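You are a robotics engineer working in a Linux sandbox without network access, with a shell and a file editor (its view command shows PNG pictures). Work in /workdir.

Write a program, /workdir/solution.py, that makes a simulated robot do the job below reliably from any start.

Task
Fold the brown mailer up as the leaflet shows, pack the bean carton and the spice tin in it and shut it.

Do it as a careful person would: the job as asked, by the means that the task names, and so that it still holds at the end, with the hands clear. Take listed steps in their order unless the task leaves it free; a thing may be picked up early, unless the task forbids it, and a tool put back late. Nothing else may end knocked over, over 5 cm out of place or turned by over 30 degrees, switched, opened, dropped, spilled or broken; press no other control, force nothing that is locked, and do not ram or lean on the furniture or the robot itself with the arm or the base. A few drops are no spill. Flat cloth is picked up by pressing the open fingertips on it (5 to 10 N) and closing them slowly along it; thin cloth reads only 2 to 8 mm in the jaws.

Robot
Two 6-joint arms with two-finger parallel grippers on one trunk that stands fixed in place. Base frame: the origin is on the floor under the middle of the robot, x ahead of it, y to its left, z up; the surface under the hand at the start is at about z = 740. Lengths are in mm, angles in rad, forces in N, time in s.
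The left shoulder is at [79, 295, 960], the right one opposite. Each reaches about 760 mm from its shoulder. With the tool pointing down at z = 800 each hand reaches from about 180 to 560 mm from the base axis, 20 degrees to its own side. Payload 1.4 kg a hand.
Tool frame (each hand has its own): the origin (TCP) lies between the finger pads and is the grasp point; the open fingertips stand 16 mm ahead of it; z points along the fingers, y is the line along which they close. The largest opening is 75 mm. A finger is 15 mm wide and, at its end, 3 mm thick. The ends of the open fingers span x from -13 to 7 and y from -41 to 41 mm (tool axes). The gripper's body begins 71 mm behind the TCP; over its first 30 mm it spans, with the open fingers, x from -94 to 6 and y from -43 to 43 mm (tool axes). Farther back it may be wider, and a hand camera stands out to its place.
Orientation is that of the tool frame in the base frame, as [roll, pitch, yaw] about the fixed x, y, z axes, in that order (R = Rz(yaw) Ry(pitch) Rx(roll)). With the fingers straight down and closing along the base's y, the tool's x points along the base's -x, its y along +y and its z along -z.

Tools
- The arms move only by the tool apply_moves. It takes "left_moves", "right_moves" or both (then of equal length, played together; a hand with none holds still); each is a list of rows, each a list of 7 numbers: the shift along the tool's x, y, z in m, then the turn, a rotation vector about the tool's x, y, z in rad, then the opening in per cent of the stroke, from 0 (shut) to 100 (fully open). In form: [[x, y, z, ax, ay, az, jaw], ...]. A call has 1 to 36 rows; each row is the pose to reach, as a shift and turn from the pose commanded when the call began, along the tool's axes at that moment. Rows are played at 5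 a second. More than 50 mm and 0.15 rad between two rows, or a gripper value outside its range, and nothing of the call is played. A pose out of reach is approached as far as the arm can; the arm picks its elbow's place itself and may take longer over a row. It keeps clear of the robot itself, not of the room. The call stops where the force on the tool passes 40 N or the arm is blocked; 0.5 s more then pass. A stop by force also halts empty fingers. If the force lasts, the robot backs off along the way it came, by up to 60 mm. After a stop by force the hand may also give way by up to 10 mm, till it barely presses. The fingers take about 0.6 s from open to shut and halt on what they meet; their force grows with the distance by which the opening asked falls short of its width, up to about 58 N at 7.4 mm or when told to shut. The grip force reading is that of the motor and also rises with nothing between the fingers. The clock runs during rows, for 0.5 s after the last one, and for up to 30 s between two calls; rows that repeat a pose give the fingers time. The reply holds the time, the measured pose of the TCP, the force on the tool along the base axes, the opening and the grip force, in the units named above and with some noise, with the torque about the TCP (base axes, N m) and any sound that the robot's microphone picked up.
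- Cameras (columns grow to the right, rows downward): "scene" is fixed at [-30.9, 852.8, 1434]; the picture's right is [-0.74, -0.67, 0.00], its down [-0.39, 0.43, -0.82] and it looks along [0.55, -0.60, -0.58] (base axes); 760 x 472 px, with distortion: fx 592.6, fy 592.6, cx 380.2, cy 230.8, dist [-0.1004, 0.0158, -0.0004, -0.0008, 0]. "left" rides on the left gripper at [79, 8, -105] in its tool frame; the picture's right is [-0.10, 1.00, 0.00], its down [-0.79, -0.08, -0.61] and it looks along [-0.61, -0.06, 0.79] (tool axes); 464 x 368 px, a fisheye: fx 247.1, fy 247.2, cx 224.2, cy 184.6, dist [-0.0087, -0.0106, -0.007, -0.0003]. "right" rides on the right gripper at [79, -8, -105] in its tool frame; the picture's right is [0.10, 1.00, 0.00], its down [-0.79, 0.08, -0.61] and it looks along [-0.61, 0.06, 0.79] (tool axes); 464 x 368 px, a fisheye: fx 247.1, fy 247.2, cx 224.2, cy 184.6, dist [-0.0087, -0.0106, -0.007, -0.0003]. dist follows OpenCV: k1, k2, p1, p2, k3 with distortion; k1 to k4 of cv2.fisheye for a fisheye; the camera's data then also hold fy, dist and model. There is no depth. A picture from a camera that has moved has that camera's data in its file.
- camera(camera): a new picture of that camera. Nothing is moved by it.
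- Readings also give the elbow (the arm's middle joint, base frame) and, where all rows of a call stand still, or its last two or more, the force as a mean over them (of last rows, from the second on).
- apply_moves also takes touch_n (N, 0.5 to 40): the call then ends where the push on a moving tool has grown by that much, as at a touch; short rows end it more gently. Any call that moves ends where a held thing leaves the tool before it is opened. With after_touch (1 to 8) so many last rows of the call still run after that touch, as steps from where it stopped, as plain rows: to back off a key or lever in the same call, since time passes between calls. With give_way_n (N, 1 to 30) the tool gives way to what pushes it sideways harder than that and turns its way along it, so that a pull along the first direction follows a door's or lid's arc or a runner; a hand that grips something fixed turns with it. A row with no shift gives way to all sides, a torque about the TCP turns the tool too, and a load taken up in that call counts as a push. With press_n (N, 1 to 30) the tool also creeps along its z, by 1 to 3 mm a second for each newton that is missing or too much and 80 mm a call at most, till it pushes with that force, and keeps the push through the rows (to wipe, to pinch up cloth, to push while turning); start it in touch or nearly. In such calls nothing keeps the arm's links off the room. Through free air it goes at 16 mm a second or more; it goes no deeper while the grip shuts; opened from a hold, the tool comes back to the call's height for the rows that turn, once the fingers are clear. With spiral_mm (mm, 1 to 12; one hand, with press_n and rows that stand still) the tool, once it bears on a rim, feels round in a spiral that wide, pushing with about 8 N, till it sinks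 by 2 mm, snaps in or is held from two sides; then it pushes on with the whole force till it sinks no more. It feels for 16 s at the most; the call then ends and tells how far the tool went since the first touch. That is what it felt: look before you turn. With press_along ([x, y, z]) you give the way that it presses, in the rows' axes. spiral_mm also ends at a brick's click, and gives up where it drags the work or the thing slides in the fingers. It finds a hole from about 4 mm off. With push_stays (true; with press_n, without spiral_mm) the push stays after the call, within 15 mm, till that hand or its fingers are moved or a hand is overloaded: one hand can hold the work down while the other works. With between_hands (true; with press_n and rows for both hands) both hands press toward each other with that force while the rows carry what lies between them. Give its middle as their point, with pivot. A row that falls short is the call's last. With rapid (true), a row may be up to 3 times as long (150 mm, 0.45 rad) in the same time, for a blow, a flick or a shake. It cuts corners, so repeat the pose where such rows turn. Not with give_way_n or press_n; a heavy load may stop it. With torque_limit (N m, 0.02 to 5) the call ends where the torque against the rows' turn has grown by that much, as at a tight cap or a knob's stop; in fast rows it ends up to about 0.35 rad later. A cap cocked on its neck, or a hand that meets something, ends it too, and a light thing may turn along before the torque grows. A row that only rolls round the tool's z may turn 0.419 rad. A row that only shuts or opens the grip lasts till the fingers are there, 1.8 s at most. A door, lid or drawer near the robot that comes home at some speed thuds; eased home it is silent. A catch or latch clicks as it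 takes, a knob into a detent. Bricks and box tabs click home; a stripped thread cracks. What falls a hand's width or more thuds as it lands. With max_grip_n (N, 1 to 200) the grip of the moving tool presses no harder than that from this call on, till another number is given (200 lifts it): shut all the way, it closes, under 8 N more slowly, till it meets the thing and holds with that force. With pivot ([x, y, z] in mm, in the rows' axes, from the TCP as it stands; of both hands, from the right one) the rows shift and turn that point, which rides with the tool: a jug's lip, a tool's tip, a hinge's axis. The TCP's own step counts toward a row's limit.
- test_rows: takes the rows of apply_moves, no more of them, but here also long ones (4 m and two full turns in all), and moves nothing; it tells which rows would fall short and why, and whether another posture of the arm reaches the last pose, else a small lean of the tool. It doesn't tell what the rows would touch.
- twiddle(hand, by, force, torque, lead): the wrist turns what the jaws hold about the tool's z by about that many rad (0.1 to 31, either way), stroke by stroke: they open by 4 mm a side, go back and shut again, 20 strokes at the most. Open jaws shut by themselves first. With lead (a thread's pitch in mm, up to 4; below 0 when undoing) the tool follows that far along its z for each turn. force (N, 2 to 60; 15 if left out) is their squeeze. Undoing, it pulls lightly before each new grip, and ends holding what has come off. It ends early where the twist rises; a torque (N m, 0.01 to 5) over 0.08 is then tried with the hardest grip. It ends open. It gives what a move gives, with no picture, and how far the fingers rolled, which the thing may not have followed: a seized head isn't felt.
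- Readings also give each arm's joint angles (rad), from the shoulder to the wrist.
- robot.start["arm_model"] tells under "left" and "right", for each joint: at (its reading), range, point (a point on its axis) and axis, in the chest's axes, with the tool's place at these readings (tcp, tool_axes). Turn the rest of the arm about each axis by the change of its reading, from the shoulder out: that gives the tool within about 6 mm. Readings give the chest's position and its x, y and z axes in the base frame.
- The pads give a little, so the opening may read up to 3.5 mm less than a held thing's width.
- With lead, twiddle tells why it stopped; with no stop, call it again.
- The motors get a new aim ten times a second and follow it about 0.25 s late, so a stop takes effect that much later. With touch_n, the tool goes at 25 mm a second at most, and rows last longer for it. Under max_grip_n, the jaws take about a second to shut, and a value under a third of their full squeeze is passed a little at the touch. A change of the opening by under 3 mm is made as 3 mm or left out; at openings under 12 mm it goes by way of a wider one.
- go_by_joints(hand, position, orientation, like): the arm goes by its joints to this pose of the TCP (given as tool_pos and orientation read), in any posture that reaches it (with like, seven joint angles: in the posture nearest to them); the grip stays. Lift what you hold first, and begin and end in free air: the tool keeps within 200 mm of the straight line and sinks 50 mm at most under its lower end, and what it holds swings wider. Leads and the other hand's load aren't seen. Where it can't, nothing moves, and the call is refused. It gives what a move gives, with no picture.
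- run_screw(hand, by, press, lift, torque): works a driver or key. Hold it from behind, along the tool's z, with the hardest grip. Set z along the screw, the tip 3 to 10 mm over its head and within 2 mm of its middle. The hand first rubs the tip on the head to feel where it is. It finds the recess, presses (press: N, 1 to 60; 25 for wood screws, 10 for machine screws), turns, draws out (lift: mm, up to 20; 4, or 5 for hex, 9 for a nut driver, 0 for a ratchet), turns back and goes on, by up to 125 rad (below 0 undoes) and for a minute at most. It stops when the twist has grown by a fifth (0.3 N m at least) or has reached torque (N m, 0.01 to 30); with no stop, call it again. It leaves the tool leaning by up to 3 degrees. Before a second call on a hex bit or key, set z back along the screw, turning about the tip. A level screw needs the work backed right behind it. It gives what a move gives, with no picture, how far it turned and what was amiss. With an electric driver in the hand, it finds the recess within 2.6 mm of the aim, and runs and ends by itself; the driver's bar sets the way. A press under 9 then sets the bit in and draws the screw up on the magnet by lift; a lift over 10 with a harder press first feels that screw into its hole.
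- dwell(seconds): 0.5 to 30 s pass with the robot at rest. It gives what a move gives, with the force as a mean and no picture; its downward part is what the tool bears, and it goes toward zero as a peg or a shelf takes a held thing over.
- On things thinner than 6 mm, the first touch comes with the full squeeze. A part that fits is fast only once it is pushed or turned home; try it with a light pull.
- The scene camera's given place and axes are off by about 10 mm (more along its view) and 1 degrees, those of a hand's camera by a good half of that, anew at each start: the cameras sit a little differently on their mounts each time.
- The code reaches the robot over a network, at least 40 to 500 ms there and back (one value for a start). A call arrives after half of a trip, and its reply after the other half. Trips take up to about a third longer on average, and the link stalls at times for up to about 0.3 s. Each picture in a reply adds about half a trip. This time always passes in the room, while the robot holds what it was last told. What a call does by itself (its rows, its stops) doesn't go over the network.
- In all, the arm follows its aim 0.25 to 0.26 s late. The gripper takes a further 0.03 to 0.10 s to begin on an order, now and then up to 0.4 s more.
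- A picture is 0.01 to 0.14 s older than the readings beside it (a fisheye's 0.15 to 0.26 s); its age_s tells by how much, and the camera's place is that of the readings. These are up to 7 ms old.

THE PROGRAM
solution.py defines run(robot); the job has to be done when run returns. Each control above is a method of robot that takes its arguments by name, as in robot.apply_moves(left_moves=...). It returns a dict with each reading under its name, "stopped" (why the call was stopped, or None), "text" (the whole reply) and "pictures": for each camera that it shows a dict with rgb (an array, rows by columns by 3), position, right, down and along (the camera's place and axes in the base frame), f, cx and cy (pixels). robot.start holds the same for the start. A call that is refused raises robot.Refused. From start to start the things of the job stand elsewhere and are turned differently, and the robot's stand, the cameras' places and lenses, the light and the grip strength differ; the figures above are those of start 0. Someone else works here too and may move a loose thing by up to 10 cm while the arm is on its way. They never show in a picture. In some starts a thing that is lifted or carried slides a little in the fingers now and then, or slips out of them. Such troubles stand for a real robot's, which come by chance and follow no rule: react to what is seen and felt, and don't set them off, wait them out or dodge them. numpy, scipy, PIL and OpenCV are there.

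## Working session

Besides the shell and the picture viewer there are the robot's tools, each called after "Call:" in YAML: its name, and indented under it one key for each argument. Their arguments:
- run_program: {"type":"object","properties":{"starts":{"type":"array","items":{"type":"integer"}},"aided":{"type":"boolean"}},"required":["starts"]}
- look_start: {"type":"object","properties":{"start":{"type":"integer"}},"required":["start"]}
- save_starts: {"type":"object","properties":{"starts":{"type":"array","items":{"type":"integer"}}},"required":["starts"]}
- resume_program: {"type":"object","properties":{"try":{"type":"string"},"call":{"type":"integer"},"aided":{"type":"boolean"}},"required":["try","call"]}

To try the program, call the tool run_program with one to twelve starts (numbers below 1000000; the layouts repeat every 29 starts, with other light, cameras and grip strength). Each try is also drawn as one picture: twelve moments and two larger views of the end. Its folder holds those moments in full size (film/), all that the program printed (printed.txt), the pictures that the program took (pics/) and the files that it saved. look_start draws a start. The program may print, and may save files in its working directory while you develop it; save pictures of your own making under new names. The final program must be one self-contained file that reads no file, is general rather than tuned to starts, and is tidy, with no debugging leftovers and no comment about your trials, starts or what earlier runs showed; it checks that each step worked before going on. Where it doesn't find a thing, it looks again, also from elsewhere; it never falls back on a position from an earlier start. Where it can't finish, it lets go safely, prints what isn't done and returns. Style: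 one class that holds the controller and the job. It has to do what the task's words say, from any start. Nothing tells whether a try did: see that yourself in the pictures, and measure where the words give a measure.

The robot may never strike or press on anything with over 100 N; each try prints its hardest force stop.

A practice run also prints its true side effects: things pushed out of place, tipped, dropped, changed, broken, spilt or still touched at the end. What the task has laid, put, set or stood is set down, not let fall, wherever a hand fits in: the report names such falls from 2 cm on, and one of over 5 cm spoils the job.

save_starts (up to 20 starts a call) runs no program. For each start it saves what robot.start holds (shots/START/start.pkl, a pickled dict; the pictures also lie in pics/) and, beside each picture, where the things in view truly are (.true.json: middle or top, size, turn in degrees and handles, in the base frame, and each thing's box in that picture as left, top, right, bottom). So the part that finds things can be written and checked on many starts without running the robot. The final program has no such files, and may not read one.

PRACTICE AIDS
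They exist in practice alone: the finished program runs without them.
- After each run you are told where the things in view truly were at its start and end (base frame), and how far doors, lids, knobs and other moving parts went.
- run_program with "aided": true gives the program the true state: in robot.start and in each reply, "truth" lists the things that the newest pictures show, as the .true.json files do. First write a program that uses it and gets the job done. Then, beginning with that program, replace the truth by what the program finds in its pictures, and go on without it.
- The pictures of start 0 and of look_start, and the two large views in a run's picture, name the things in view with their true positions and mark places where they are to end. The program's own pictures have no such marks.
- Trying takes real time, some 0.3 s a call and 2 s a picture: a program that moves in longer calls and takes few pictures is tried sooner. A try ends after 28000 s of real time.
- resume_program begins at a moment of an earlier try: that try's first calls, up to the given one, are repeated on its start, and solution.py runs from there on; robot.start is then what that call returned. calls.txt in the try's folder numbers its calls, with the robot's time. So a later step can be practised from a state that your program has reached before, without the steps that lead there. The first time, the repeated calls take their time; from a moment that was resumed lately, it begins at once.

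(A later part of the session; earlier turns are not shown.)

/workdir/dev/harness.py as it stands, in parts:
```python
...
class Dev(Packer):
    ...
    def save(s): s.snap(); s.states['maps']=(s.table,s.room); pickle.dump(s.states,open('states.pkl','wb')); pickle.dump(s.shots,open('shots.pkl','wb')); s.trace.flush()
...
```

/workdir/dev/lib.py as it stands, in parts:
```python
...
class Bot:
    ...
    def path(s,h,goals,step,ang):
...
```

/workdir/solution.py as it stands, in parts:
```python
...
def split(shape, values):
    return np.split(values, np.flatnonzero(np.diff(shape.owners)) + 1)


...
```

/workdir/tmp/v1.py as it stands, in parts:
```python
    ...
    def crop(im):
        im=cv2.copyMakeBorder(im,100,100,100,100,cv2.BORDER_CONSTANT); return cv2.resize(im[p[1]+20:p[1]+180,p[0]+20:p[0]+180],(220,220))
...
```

View /workdir/tmp/m2.png

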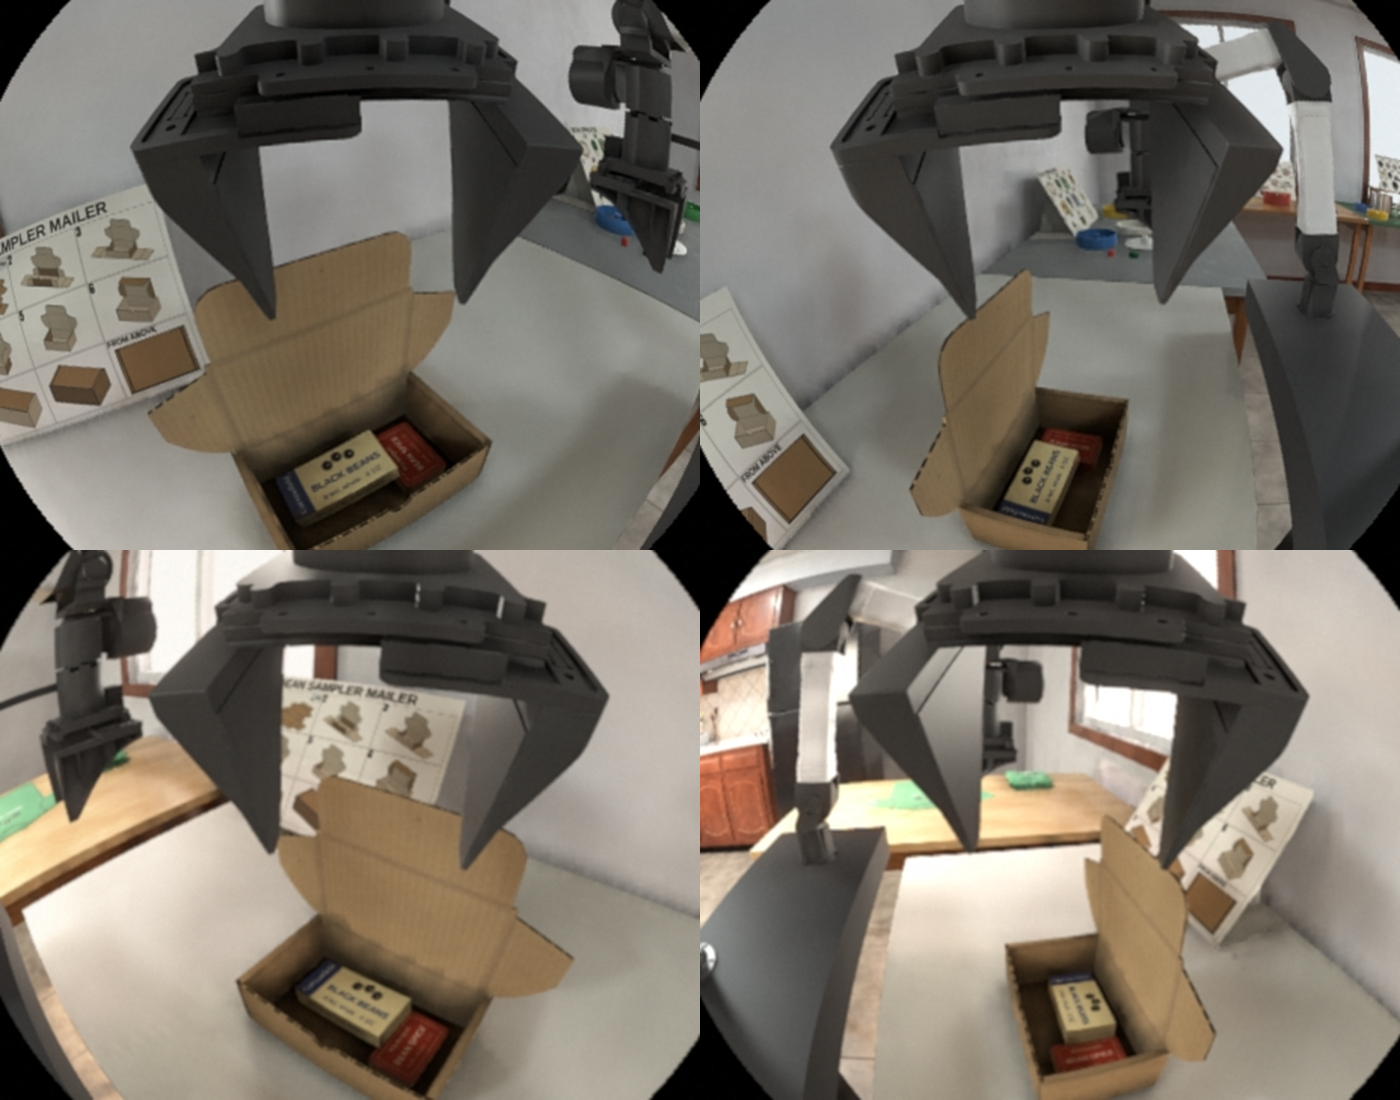

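```bash
cd /workdir && ls src && grep -n "def " solution.py | sed -n 1,200p
```

```text
00_head.py
10_model.py
20_sight.py
25_track.py
30_motion.py
40_look.py
45_plan.py
50_job.py
60_close.py
70_steps.py
53:def vec(*values):
57:def unit(v):
61:def cos_sin(degrees):
65:def wrap(degrees):
69:def spin(vector):
73:def unspin(axes):
77:def rx(degrees):
81:def ry(degrees):
85:def rz(degrees):
89:def pose(axes=np.eye(3), origin=(0, 0, 0)):
95:def flat_pose(x, y, yaw):
99:def yaw_of(frame):
103:def twist(six):
107:def untwist(frame):
111:def hinged(point, axis, degrees):
116:def apply(frame, points):
120:def aim(azimuth, tilt):
125:def shifted(way, step):
129:def blend(a, b, share):
135:def chain(arm, q):
145:def forward(arm, q):
149:def jacobian(frame, axes, points):
153:def way_at(arm, q):
158:def balls(arm, q, gap):
167:def inverse(arm, way, q=None):
188:def orthonormal(matrix):
193:def camera_pose(picture):
198:def mirrored(outline):
202:def make_panels():
246:def panel_frames(folds):
255:def side_wall(side):
259:def ears(side):
263:def between(start, goal):
271:def across(lean, tilt=10):
276:def along(lean, tilt):
281:def in_plane(slant):
308:def solid(points):
312:def hull(points):
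316:def sampled(corners, step=4.0):
326:def shape_of(outlines, thickness=0, step=4.0):
333:def filled(outlines, step):
343:def footprint(item):
350:def block(item):
357:def finger_outline(side):
382:def project(lens, points):
391:def lookup(image, pixels, outside=np.nan):
395:def ramp(values, low, high):
399:def placed(shape, frames):
404:def painted(size, outlines):
411:def split(shape, values):
415:def hand_mask(size, lens, mount, gap):
428:def tones(rgb):
434:def likeness(view, colour):
444:def match_edges(image, shape, lens, frames, window):
475:def misfit(match, lens, frames):
479:def fit_edges(sights, arrange, spreads, windows):
485:    def setups(scaled):
489:    def misfits(scaled):
513:def from_above(view, image, height=0):
519:def plan_evidence(views, colour, height=0):
525:def plan_scores(evidence, outlines):
538:def best_poses(scores):
545:def fit_blocks(item, views, area, shares):
550:    def arrange(change):
561:def find_block(item, views, area):
566:def find_on_edge(item, views, area):
577:def shading(view):
584:def print_patterns(points):
594:def correlations(shades, patterns, weigh):
600:def find_print(views, area):
602:    def shades_at(points):
607:    def agreement(change):
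623:def cells(points):
627:def covered(frames, outlines):
633:def depth_in(mask):
638:def grown(mask, margin):
642:def least(field, points):
647:def bare_table(views, blank):
662:def nudged(frame, x, y, yaw):
666:def finger_sight(views):
671:def table_tone(views):
679:def corrected(arm, change):
688:def camera_at(arm, q):
701:def clues(view):
711:def in_sight(points, frames):
721:def support(clue, frames):
739:def climb(score, state, moves, sizes):
748:def confined(folds):
756:def fit_mailer(views, box, folds, hinges):
761:    def unpack(state):
764:    def framed(state):
768:    def score(state):
773:    def bent(angles):
776:    def arrange(change):
798:def shown_inside(colour, view, box):
809:    def __init__(self, robot):
824:    def new_arm(self, hand):
839:    def read_pose(self, hand):
843:    def read_joints(self, hand):
846:    def read_force(self, hand):
849:    def read_gap(self, hand):
852:    def tool_pose(self, hand):
857:    def call(self, control, **arguments):
862:    def picture(self, camera):
865:    def reaches(self, hand, way, margin=.2):
875:    def command(self, arm, way):
886:    def settle(self, hand):
892:    def legs(self, ways):
907:    def play(self, ways, step=30, hold=0, **options):
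929:    def bridge(self, before, row):
937:    def send(self, rows, options):
962:    def surfaces(self):
968:    def clearance(self, hand, load):
974:        def at(q):
986:    def find_path(self, hand, way, load):
1013:    def detours(self, arm, ends):
1024:    def jump(self, hand, way, load=0):
1031:    def withdraw(self):
1047:    def assign(self, worker, side=1):
1052:    def way(self, axes, tip, force=(0, 0, 0), gap=None):
1057:    def work(self, *ways, **options):
1060:    def help(self, *ways, **options):
1063:    def let_go(self, gap):
1068:    def tip(self, hand):
1071:    def land(self, hand, way):
1084:    def bear_down(self, hand, way, push):
1095:    def pin(self, axes, x, y, push=20):
1100:    def let_up(self, hand, height=25):
1105:    def unpin(self, height=25):
1111:    def view(self, hand):
1117:    def develop(self, view):
1125:    def calibrate(self, views):
1127:        def arms_with(change):
1131:        def arrange(change):
1153:    def look_around(self, hand, spots):
1162:    def stand_by(self, hand):
1165:    def survey(self):
1183:    def map_table(self, views):
1197:    def locate(self, item, views, area):
1202:    def vantage(self, hand, target, offset):
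1216:    def view_mailer(self, aside):
1229:    def inspect(self, hinges, aside):
1247:    def height(self, name):
1255:    def crowding(self, frames, points, margin=20):
1259:    def route(self, start, goal, points):
1267:    def choose_places(self):
1269:        def station(side, shift):
1272:        def cost(choice):
1285:    def clear_way(self):
1298:    def park(self, item, free):
1310:    def plan_slide(self, frames):
1312:        def strain(tracks):
1328:    def leaning(self, hand, track):
1338:    def apart(self, *ways):
1346:    def slide(self, goal, push=13):
1368:    def pry(self, axes, edge, inward, hinge, push, lift, upto, follow=0):
1391:    def on_wall(self, end, angle, reach=58, depth=None, force=1):
1407:    def wall_angle(self, end):
1412:    def raise_wall(self, end):
1423:    def crease_wall(self, end, target=153):
1436:    def release_wall(self, end):
1440:    def get_under_lid(self):
1449:    def bend_front(self, target):
1451:        def lifting(angle, force=0):
1459:    def carry(self, goal):
1479:    def fold_ear(self, end, target):
1484:        def behind(angle):
1494:    def draw_upright(self, end):
1496:        def on_ear(angle, gap, push=0, back=0):
1511:    def roll_side(self):
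1513:        def finger(x, z, lean, force=(0, 0, 0), gap=0):
1516:        def on_outer(angle):
1522:        def on_inner(angle):
1549:    def press_ridge(self, side, gap, limit):
1568:    def press_tabs(self, side):
1580:    def holding(self, place, grip):
1585:    def handles(self, item, place, *grips):
1590:    def choose_grip(self, item, tilts):
1596:    def find(self, item, doubted=()):
1607:    def search(self, hand, item):
1618:    def free_top(self, margin):
1623:    def tip_over(self, hand, place, height):
1625:        def room(frame):
1636:    def draw_near(self, item):
1648:    def holds(self, item):
1651:    def pick(self, item, tilts):
1678:    def grasp(self, item, goal):
1700:    def make_sure(self, item):
1705:    def set_down(self, item, spot, grip):
1714:    def overhang(self, item):
1723:    def stow(self, item):
1748:    def outside(self, flap, angle, gap, push=1, off=3.5):
1764:    def pinching(self, flap, angle):
1771:    def fold_flap(self, flap, target):
1773:        def sweeping(angle, push, off=3.5):
1786:    def leave_flap(self, flap):
1792:    def on_wing(self, lid, x=74, y=203, slant=74):
1798:    def to_lid(self):
1801:    def clamp_lid(self):
1810:    def unclamp_lid(self):
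```

```bash
cd /workdir && sed -n 1,52p solution.py && sed -n 285,307p solution.py && sed -n 1578,1747p solution.py
```

```text
"""Folds a roll-end mailer up from its flat blank, packs a carton and a tin in it and shuts it.

Lengths are in mm, forces in N, angles in degrees (joint angles in rad). The mailer's own frame
lies on the table under the middle of its floor, y toward the lid and x toward its right side.
"""
import re
from collections import Counter, namedtuple
from contextlib import suppress
from copy import deepcopy
from functools import partial
from itertools import permutations, product
from types import SimpleNamespace

import cv2
import numpy as np
from numpy.lib.stride_tricks import sliding_window_view
from numpy.linalg import inv, norm
from scipy.linalg import block_diag
from scipy.ndimage import map_coordinates
from scipy.sparse.csgraph import shortest_path
from scipy.spatial import KDTree
from scipy.spatial.distance import cdist
from scipy.spatial.transform import Rotation

HANDS = ('left', 'right')
SIDES = (1, -1)
TABLE = 740.0
UP = np.array([0.0, 0.0, 1.0])
TIP = np.array([5.0, 0.0, 16.0])                    # the fingertips' middle in the tool frame
STROKE = 75.0
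JOINTS = [0, 1, 3, 4, 5, 6]                         # the readings that belong to real joints
STIFFNESS = np.array([300, 330, 330, 16, 16, 9.0])  # N m per rad
FRICTION = np.radians([.07, .3, .17, .8, .8, .7])   # how far a joint trails its command
SAG = np.radians([0, 0, 0, .45, 0, -.15])
WRIST = np.array([[88, 0, -122, 18], [-45, 0, -235, 48], [-112, 0, -175, 33], [-44, 0, -80, 50]])
TRUNK = 178                                         # the balls of WRIST stay ahead of this x
LEVERS = np.array([400, 350, 300, 200, 170, 110.0])  # how far a rad of each joint moves the hand
LINK_BALLS = np.array([(1.5, 50), (1.75, 53), (2, 66), (2.25, 58), (2.5, 50), (2.75, 52), (3, 47),
                       (4, 52), (5, 35)])           # place along the chain of joints, radius
HAND_BALLS = np.array([(-44, 0, -130, 32), (-68, 18, -86, 33), (-20, 18, -86, 33), (45, 0, -120, 16),
                       (84, 0, -120, 20), (-24, 10, -42, 28), (-6, 4, -10, 15), (3, 1, 10, 6.0)])
DETOURS = ((0, 40, 0), (0, 110, 0), (0, 200, 0), (50, 0, 0), (120, 0, 0), (120, 80, 0), (0, 0, 70),
           (0, 60, 150), (0, 160, 150))             # back along the fingers, up, outward
SHORTFALL = r'(left|right) hand out of reach.*?row (\d+).*?short by ([\d.]+) mm and ([\d.]+) rad'

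Way = namedtuple('Way', 'axes tip force gap')


class Snag(Exception):
    """A step has not worked."""



OVER = 138              # from this angle on, the finger that bends a wall also holds the floor down
SUNK = 33               # from this angle of the lid on, its wings dip into the box
TUCKED = 120            # bent less, the tuck misses the box; bent much more, it no longer holds the lid
PIN = along(0, 40)      # the bulk of a hand that pins the floor thus faces the lid

Item = namedtuple('Item', 'name colour size corner hand tilt berth lean squeeze')
TIN = Item('spice tin', 'red', (76, 50, 18), 5, 'right', 35, (58, 6, 90), -9, 16)
CARTON = Item('bean carton', 'cream', (110, 55, 23), .5, 'left', 22, (-27, 17, 0), 17, 11)
ITEMS = (TIN, CARTON)
SIGNS = ((TIN, 'red', 1500), (CARTON, 'cream', 2000), (CARTON, 'blue', 200))    # least square mm
PRINT = ((0, 0, 110, 55, .4), (-44, 0, 21.5, 55, -.6), (9.5, -3.7, 73, 7.5, 0), (9.5, -17.7, 63, 4.5, .2),
         (-2, 13, 10, 10, -.6), (10.5, 17.3, 10, 10, -.6), (23, 13, 10, 10, -.6))  # middle, size, shade

Step = namedtuple('Step', 'name done act hinges')      # hinges: those that the step bends
TRIES = 5

Flap = namedtuple('Flap', 'name spot inset slants push lean')
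WING = Flap(('wing', 1), (134, 181), 0, (55, 72), 4, 9)
TUCK = Flap('tuck', (30, 294), 10, (45, 45), 6.5, 6)
CLAMP = WING._replace(spot=(114, 194), slants=(72, 72))


    # ---- Packing

    def holding(self, place, grip):
        """The way of the open hand round an item at the place, with its lower fingertip on the table."""
        height = abs(grip[2, 1]) * STROKE / 2
        return Way(place[:3, :3] @ grip, place[:3, 3] + height * UP, np.zeros(3), STROKE)

    def handles(self, item, place, *grips):
        """Whether the hand can take the item from the place with one of the grips."""
        return any(all(self.reaches(item.hand, shifted(self.holding(place, grip), height * UP))
                       for height in (0, 70)) for grip in grips)

    def choose_grip(self, item, tilts):
        """Tool axes in the item's frame with which the hand can take it across its width, or None."""
        grips = (rz(flip) @ rx(lean) @ aim(0, tilt)
                 for lean, tilt, flip in product((0, 8, -8), tilts, (0, 180)))
        return next((grip for grip in grips if self.handles(item, self.places[item], grip)), None)

    def find(self, item, doubted=()):
        """Look for the item if its place is not known; as glare may hide it, each view also counts alone."""
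        area = self.area & (covered(doubted, [footprint(item)]) == 0)
        for hand in (item.hand, HANDS[item.hand == 'left']):
            if self.places[item] is None:
                views = self.search(hand, item)
                places = (self.locate(item, some, area) for some in (views[:3], views[3:], *zip(views)))
                self.places[item] = next((place for place in places if place is not None), None)
        if self.places[item] is None:
            raise Snag(f'the {item.name} is not to be seen')

    def search(self, hand, item):
        """Views of the hand's side of the table; if the item has fallen on edge, it is laid flat first."""
        views = self.look_around(hand, SEARCH)
        for _ in range(2):
            standing = find_on_edge(item, views, self.free_top(5) > 20)
            if standing is None:
                break
            self.tip_over(hand, *standing)
            views = self.look_around(hand, SEARCH)
        return views

    def free_top(self, margin):
        """How far each cell of the plan is from the table's edges, and beyond the margin from the box."""
        around = grown(covered([self.box], [PANELS['floor'][3]]), margin)
        return np.minimum(depth_in(around == 0) - depth_in(around), self.table + 10)

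    def tip_over(self, hand, place, height):
        """Push an item that stands on edge over toward free room; the fingertips rise as its face does."""
        def room(frame):
            return least(self.free_top(5), apply(frame, [(0, -45, 0), (0, height + 20, 0)]))

        frame = max(place, nudged(place, 0, 0, 180), key=room)
        track = np.linspace((0, -40, height - 23), (0, height / 2, height), 6)
        ways = self.leaning(hand, apply(frame, track))
        if ways:
            self.jump(hand, shifted(ways[0], 60 * UP))
            self.play({hand: ways}, step=6, hold=2)
            self.let_up(hand, 60)

    def draw_near(self, item):
        """Drag an item that is too far off for a grip nearer; tells whether the fingers get to it."""
        hand, top = item.hand, self.places[item][:3, 3] + item.size[2] * UP
        track = np.linspace(top, top + 70 * unit((self.arms[hand].points[0] - top) * (1, 1, 0)), 3)
        ways = self.leaning(hand, track) if least(self.room, track) > 20 else None
        if ways:
            self.jump(hand, shifted(ways[0], 50 * UP))
            self.land(hand, ways[0])
            self.play({hand: [way._replace(force=-5 * UP) for way in ways]}, step=10)
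            self.let_up(hand, 70)
        return bool(ways)

    def holds(self, item):
        return abs(self.read_gap(item.hand) - item.size[1]) < 7

    def pick(self, item, tilts):
        """Take the item with the fingers at one of the tilts; gives the grip."""
        hand, doubted = item.hand, []
        for _ in range(8):
            searched = self.places[item] is None
            self.find(item, doubted)
            place, grip = self.places[item], self.choose_grip(item, tilts)
            if grip is None:
                doubted += [] if self.draw_near(item) else [place]
                self.places[item] = None
                continue
            above = shifted(self.holding(place, grip), 60 * UP)
            self.jump(hand, above)
            self.play({hand: [above]}, hold=2, max_grip_n=200)
            seen = self.locate(item, [self.view(hand)], grown(covered([place], [footprint(item)]), 120))
            if seen is None:
                if searched and self.grasp(item, self.holding(place, grip)):
                    return grip
                doubted += [place] if searched else []
                self.places[item] = None
                continue
            seen = self.places[item] = nudged(seen, 0, 0, 180 * (seen[:3, 0] @ place[:3, 0] < 0))
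            near = norm(seen[:3, 3] - place[:3, 3]) < 15 and abs(wrap(yaw_of(seen) - yaw_of(place))) < 8
            if near and self.grasp(item, self.holding(seen, grip)):
                return grip
        raise Snag(f'the {item.name} cannot be picked up')

    def grasp(self, item, goal):
        """Come down round the item, making up for what the joints trail by, and lift it a little.

        If the item is not held then, a fingertip may have landed on it, so that height is not kept.
        """
        hand, way, shift = item.hand, goal, self.arms[item.hand].shift
        for height in (42, 33):
            self.play({hand: [shifted(way, height * UP)]}, hold=1)
            way = shifted(way, .8 * (goal.tip - apply(self.tool_pose(hand), TIP)) * (1, 1, 0))
        self.play({hand: [shifted(way, (item.size[2] - 8) * UP)]}, step=6, hold=1)
        if self.read_force(hand)[2] < 9:
            self.land(hand, way)
            self.play({hand: [shifted(way, 3 * UP)]})
            self.play({hand: [shifted(way, 3 * UP)._replace(gap=0)]}, hold=4, max_grip_n=item.squeeze)
            self.play({hand: [shifted(way, 25 * UP)._replace(gap=0)]}, step=8)
            if self.holds(item):
                return True
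            self.play({hand: [shifted(way, 6 * UP)._replace(gap=0), shifted(way, 6 * UP)]}, hold=2)
        self.arms[hand].shift = shift
        self.play({hand: [shifted(way, 60 * UP)]}, max_grip_n=200)
        return False

    def make_sure(self, item):
        if not self.holds(item):
            self.places[item] = None
            raise Snag(f'the {item.name} has slipped from the fingers')

    def set_down(self, item, spot, grip):
        way = self.holding(spot, grip)
        self.play({item.hand: [shifted(way, 25 * UP)._replace(gap=0)]})
        self.make_sure(item)
        self.play({item.hand: [shifted(way, 4 * UP)._replace(gap=0)]}, step=6, hold=1)
        self.play({item.hand: [shifted(way, 4 * UP)]}, hold=3, max_grip_n=200)
        self.play({item.hand: [shifted(way, 70 * UP)]})
        self.places[item] = spot

    def overhang(self, item):
        """How far the held item's middle lies ahead of the fingertips, as the hand's camera sees it."""
        view, grip = self.view(item.hand), aim(0, item.tilt)
        held = inv(pose(grip, 3 * UP - grip @ TIP) @ self.arms[item.hand].mount)
        change, agreed = fit_edges([(likeness(view, item.colour), block(item))],
                                   lambda change: [(view.lens, [held @ twist(change)])],
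                                   vec(10, 1, 3, .08, .1, .02), (40, 24, 12, 6, 4))
        return change[0] if agreed > .25 else 0

    def stow(self, item):
        """Set the item that its hand holds down on the mailer's floor."""
        self.assign(item.hand)
        x, y, yaw = item.berth
        axes = rz(yaw) @ rx(item.lean) @ aim(0, item.tilt)
        tipped = 1 + item.size[1] / 2 * cos_sin(abs(item.lean))[1]
        self.jump(item.hand, self.way(axes, (np.sign(x) * 200, -30, 130)), 60)
        self.make_sure(item)
        x, y, _ = vec(x, y, 0) - rz(yaw)[:, 0] * self.overhang(item)
        tips = [vec(.8 * x, -36, 125), vec(.85 * x, -12, 90), vec(.95 * x, y - 10, 40)]
        above = [self.way(axes, tip) for tip in tips]
        self.work(*above, step=15)
        for tip in np.linspace(tips[-1], (x, y, 10 + tipped), 6):
            self.work(self.way(axes, tip), hold=1)
            self.make_sure(item)
            if self.read_force(item.hand)[2] > 11:
                break
        self.work(self.way(axes, tip - tipped * UP), step=4, hold=1)
        if self.holds(item) and self.tip(item.hand)[2] < 35:
            self.packed.add(item)
        self.let_go(item.size[1] + 8)
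        self.work(*above[::-1], step=15)

    # ---- Shutting
```

```bash
cd /workdir && sed -n 1900,2158p solution.py
```

```text
            self.help(self.on_lid(92, 5), self.on_lid(92, 7), step=3, hold=3)
            self.help(self.on_lid(85, 0), step=4, hold=2)
        self.help(self.on_lid(55, 0), hold=5)

    # ---- The steps of the leaflet

    def off(self, goal):
        """How far the mailer is from the goal, counting a degree as 3 mm."""
        return max(norm(goal[:3, 3] - self.box[:3, 3]), 3 * abs(wrap(yaw_of(goal) - yaw_of(self.box))))

    def laid_out(self):
        return self.off(self.station) < 18 and self.box[0, 3] > STATION - 8

    def lay_out(self):
        """Turn the blank so that its lid points to one hand and its front wall to the other."""
        self.clear_way()
        self.slide(self.station)

    def start_lid(self):
        self.assign(HANDS[self.side > 0], self.side)
        self.pin(PIN, 0, 35, 18)
        self.pry(across(0), (0, 310.5), (0, -1), (0, 61.7), 7, 1.6, 38, .7)
        self.folds['lid'] = 9
        self.unpin()

    def start_walls(self):
        """Bend the stiff creases of both long walls for the first time."""
        self.assign(HANDS[self.side > 0], self.side)
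        flat = self.folds['front'] < 10
        self.pin(PIN, 0, -74 if flat else 35, 16)
        self.get_under_lid()
        if flat:
            self.bend_front(55)
            self.unpin(65)
            self.help(self.way(PIN, (0, 25, 68)))
            self.pinned = self.bear_down(self.helper, self.way(PIN, (0, 35, 3)), 18)
        self.work(*[self.on_wall(1, a, force=np.interp(a, [12, 25], [0, 1]))
                    for a in range(14, 75, 6)], hold=2)
        self.folds.update(front=18, back=32, lid=24)
        self.work(self.on_wall(1, 20, 85, force=0), self.on_wall(1, 15, 150, force=0))
        self.unpin()

    def fold_back_wall(self):
        """Bend the back wall far over; the pin makes way for the lid while the wall is held down."""
        self.assign(HANDS[self.side > 0], self.side)
        self.pin(PIN, 0, -40, 17)
        self.raise_wall(1)
        push, self.pinned = self.pinned, None
        retreat = [self.way(PIN, (0, y, z)) for y, z in ((-42, 3), (-54, 14), (-98, 14))]
        self.help(*retreat, step=12)
        self.crease_wall(1)
        self.help(*retreat[::-1], retreat[0]._replace(force=-push * UP), step=12)
        self.pinned = push
        self.release_wall(1)
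        self.folds.update({('back ear', side): -12 for side in SIDES}, lid=0)
        self.unpin(45)

    def fold_front_wall(self):
        self.assign(HANDS[self.side < 0], self.side)
        self.pin(across(0, 22), 50, 20, 16)
        self.raise_wall(-1)
        self.crease_wall(-1)
        self.release_wall(-1)
        self.folds.update({('front ear', side): -28 for side in SIDES})
        self.unpin(20)

    def move_box(self, hand, side, goal):
        self.assign(hand, side)
        self.stand_by(self.helper)
        self.carry(goal)

    def take_side(self, side):
        """Put the working hand over a side wall and hold the floor down with the other one."""
        self.assign(HANDS[side > 0], side)
        self.pin(along(-10, 27), -37, -8, 20)

    def fold_ears(self, side):
        self.take_side(side)
        for end, name in ((1, 'back ear'), (-1, 'front ear')):
            if self.folds[name, side] < 75:
                self.fold_ear(end, 170 if end > 0 else 155)
                self.folds[name, side] = 84
        self.unpin(20)

    def start_side_wall(self, side):
        self.take_side(side)
        if not self.rolled(-side):
            for end in WALLS:
                self.draw_upright(end)
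        self.pry(along(0, 25), (242, -8), (-1, 0), (103.3, 0), 7, 1.8, 40)
        self.folds.update({('outer', side): 3, ('ridge', side): 12})
        self.unpin(20)

    def sided(self):
        return any(self.folds['outer', side] > 45 for side in SIDES)

    def rolled(self, side):
        return self.folds['outer', side] > 80 and sum(map(self.folds.get, side_wall(side))) > 250

    def fold_side_wall(self, side):
        self.take_side(side)
        if self.rolled(side):
            self.jump(self.worker, self.way(along(0, 25), (100, -8, 110), gap=36))
            self.work(self.way(along(0, 25), (100, -8, 26)))
        else:
            self.roll_side()
        self.folds.update(dict.fromkeys([*side_wall(side), *ears(side), *WALLS.values()], 89.7))
        self.press_tabs(side)
        self.unpin(20)

    def pack(self, item):
        self.find(item)
        if self.choose_grip(item, [item.tilt]) is None:
            self.park(item, self.free_top(110))
        self.stand_by(HANDS[item.hand == 'left'])
        grip = self.pick(item, [item.tilt])
        origin, self.places[item] = self.places[item], None
        try:
            self.play({item.hand: [shifted(self.holding(origin, grip), 70 * UP)._replace(gap=0)]})
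            self.stow(item)
        except Snag:
            if self.holds(item):
                self.settle(item.hand)
                self.let_up(item.hand, 60)
                self.jump(item.hand, shifted(self.holding(origin, grip), 70 * UP)._replace(gap=0), 60)
                self.set_down(item, origin, grip)
            raise

    def stand_lid_up(self):
        self.assign('left', -1)
        self.clamp_lid()
        self.bend_lid(38)
        self.unclamp_lid()

    def fold_flaps(self):
        """Fold the left wing, and hold the lid by it while the right wing and the tuck are folded."""
        self.assign('left', -1)
        clamp = self.folds['wing', -1] < 60 and self.folds['tuck'] < 45
        if clamp:
            self.clamp_lid()
        self.fold_flap(WING, 160)
        self.work(self.pinching(CLAMP, 158), step=8)
        self.work(self.pinching(CLAMP, 170)._replace(gap=0), hold=4, max_grip_n=45)
        if self.read_gap('left') < 3.5:
            raise Snag('the fingers have lost the wing')
        self.folds['wing', -1] = 160
        if clamp:
            self.unclamp_lid()
        self.assign('right')
        self.pinned = .1
        for flap, target, rest in ((WING, 162, 94), (TUCK, 126, 68)):
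            if self.folds[flap.name] < rest - 13:
                self.fold_flap(flap, target)
                self.leave_flap(flap)
                self.folds[flap.name] = rest
        self.pinned = None
        self.stand_by('right')
        self.assign('left', -1)
        self.leave_flap(WING)
        self.folds['wing', -1] = 100

    def shut(self):
        self.stand_by('left')
        self.assign('right')
        if self.folds['lid'] < 60 or self.folds['lid'] + self.folds['tuck'] < 150:
            self.lead_tuck()
        else:
            self.touch_lid(self.folds['lid'] - 3)
        self.press_lid()
        self.folds.update(lid=90, tuck=90)

    def placing(self, name, goal, slack, act, later):
        """The later steps, after one that moves the mailer; before a retry, it has to lie more exactly."""
        if self.tries[name] < 3 and any(self.tries[step.name] and not step.done for step in later):
            slack = min(slack, 12)
        return [Step(name, self.off(goal) < slack, partial(act, goal), [*WALLS.values(), 'lid']), *later]

    def long_wall_steps(self):
        folds, walls = self.folds, list(WALLS.values())
        upright = {wall: self.sided() or folds[wall] > (
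            50 if self.off(self.station) > 100 else 84 - 4 * self.tries[f'raise the {wall} wall'])
            for wall in walls}
        started = all(upright.values()) or (folds['front'] > 9 and folds['back'] > 19) or folds['back'] > 60
        lifted = started or self.height('tuck') > 14
        return [Step('lay the blank out', lifted or self.laid_out(), self.lay_out, []),
                Step('lift the lid', lifted, self.start_lid, ['lid']),
                Step('start the long walls', started, self.start_walls, [*walls, 'lid']),
                Step('raise the back wall', upright['back'], self.fold_back_wall, [*walls, 'lid']),
                Step('raise the front wall', upright['front'], self.fold_front_wall, walls)]

    def side_wall_steps(self):
        folds, walls = self.folds, list(WALLS.values())
        steps = [Step(f'fold the {HANDS[side > 0]} ears in', min(map(folds.get, ears(side))) > 68,
                      partial(self.fold_ears, side), walls + ears(side)) for side in SIDES]
        for side in SIDES[::-1]:
            steps += [Step(f'lift the {HANDS[side > 0]} wall',
                           folds['outer', side] > 30 or self.height(('inner', side)) > 13,
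                           partial(self.start_side_wall, side), side_wall(side)[:2]),
                      Step(f'roll the {HANDS[side > 0]} wall in', self.rolled(side) and self.tabs[side] > 0,
                           partial(self.fold_side_wall, side), walls + ears(side) + side_wall(side))]
        if all(step.done for step in steps):
            return steps
        return self.placing('turn the mailer', self.bench, 45 if self.sided() else 18,
                            partial(self.move_box, HANDS[self.side > 0], self.side), steps)

    def packing_steps(self):
        folds, wings = self.folds, [('wing', side) for side in SIDES]
        top = ['lid', 'tuck', *wings]
        closed = folds['lid'] > SUNK
        flapped = folds['tuck'] > 55 and min(map(folds.get, wings)) > 80
        steps = [Step(f'pack the {item.name}', item in self.packed, partial(self.pack, item), ['lid'])
                 for item in ITEMS]
        steps += [
            Step('stand the lid up', folds['lid'] > 0 or folds['wing', 1] > 20, self.stand_lid_up, ['lid']),
            Step('fold the flaps of the lid', closed or flapped, self.fold_flaps, top),
            Step('set the wings square', closed or max(map(folds.get, wings)) < 96,
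                 partial(self.spread_wings, 88), top),
            Step('shut the lid', folds['lid'] > 86.5, self.shut, top)]
        if closed:
            return steps
        return self.placing('set the box straight', BERTH, 35 if self.packed else 12,
                            partial(self.move_box, 'right', 1), steps)

    def attempt(self, act, *arguments):
        """Try something; if it goes wrong, say so and get the hands free."""
        try:
            act(*arguments)
        except (Snag, self.robot.Refused) as snag:
            print(f'Trouble: {snag}')
            self.withdraw()
            return False
        return True

    def advance(self, step):
        """Do the step, and look at what has come of it; a second look is taken from elsewhere."""
        looks = self.tries[step.name] + np.arange(3)
        self.tries[step.name] += 1
        self.attempt(step.act)
        return any(self.attempt(self.inspect, step.hinges, look % 2 * 50) for look in looks)

    def undone(self):
        steps = self.long_wall_steps() + self.side_wall_steps() + self.packing_steps()
        return [step for step in steps if not step.done]

    def run(self):
        if not any(self.attempt(self.survey) for _ in range(2)):
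            print('Nothing is done: the blank has not been found.')
            return
        while self.undone():
            step = self.undone()[0]
            if self.tries[step.name] >= TRIES or not self.advance(step):
                print('Not done: ' + ', '.join(step.name for step in self.undone()) + '.')
                break
        for hand in HANDS:
            self.attempt(self.stand_by, hand)


def run(robot):
    Packer(robot).run()
```

```bash
cd /workdir && python3 - <<'E'
import glob,os
from PIL import Image, ImageDraw
ds=sorted(glob.glob('runs/183_*'))
im=Image.new('RGB',(4*400,3*330))
for k,d in enumerate(ds):
    fs=sorted(glob.glob(d+'/pics/*.png'),key=lambda f:int(os.path.basename(f).split('_')[0]))
    p=Image.open(fs[-17]).convert('RGB').rotate(180).crop((150,235,350,368)).resize((400,266),Image.LANCZOS)
    ImageDraw.Draw(p).text((3,3),d[-3:],fill='yellow'); im.paste(p,((k%4)*400,(k//4)*270))
im.crop((0,0,1600,810)).save('tmp/m3.png')
E
grep -n "open(\|pickle\|truth\|imwrite\|\.save(" solution.py; grep -n "print(" solution.py | grep -v "footprint\|find_print"; for d in runs/183_*; do echo $d: $(cat $d/printed.txt); done; cmp solution.py runs/183_*324/solution.py && echo identical
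```

```text
2128:            print(f'Trouble: {snag}')
2146:            print('Nothing is done: the blank has not been found.')
2151:                print('Not done: ' + ', '.join(step.name for step in self.undone()) + '.')
runs/183_start324:
runs/183_start325:
runs/183_start326: Trouble: the spice tin has slipped from the fingers
runs/183_start327:
runs/183_start328:
runs/183_start329:
runs/183_start330:
runs/183_start331:
runs/183_start332:
runs/183_start333:
runs/183_start334: Trouble: stopped in row 3 (left hand): the force on the tool passed its limit at 40 N (the readings are from after the stop); the commanded pose is now the measured one
runs/183_start342: Trouble: the spice tin has slipped from the fingers
identical
```

View /workdir/tmp/m3.png

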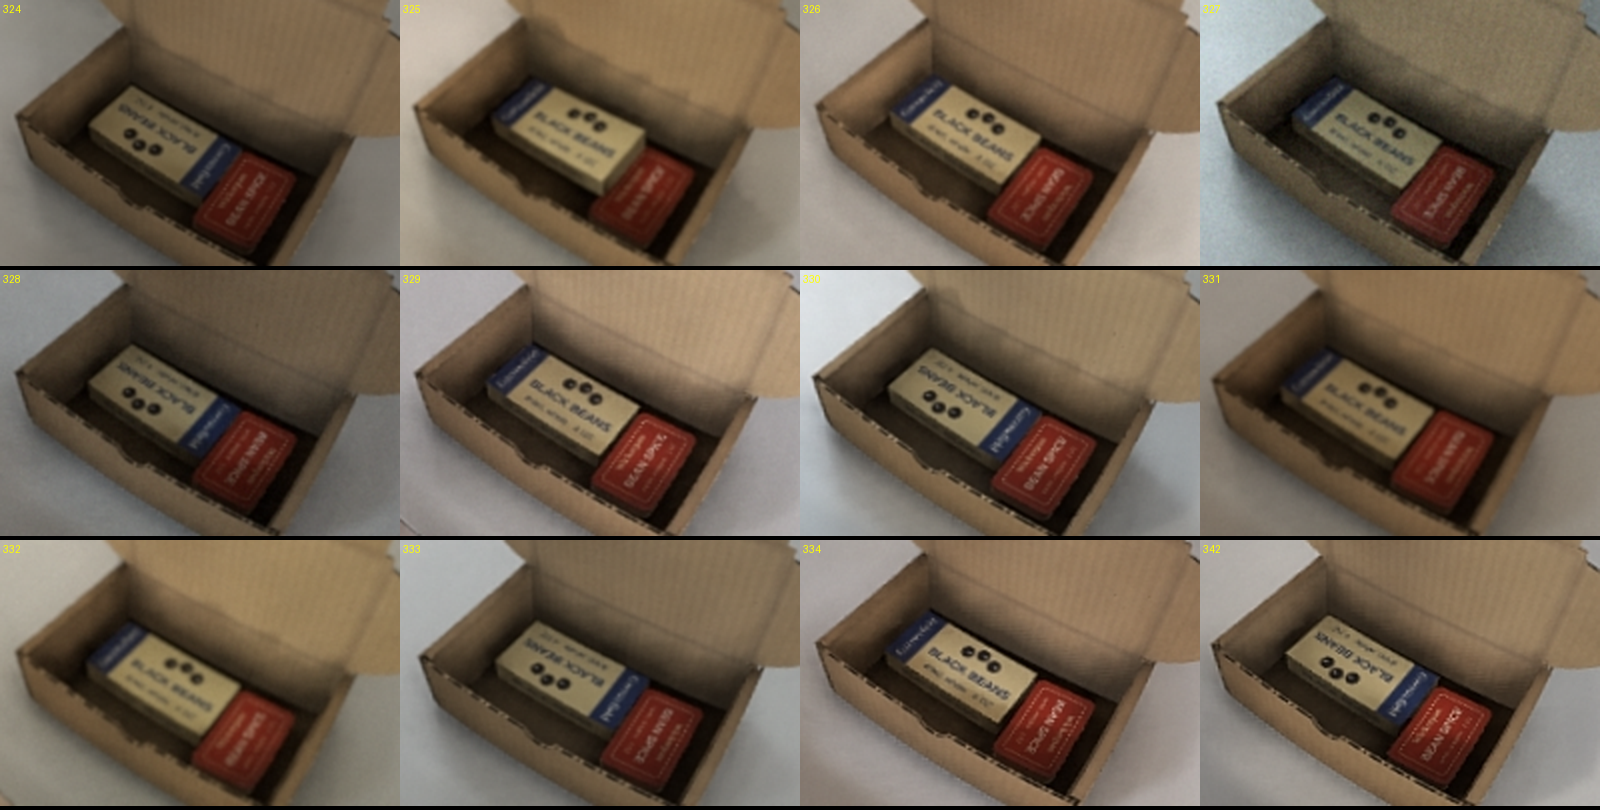

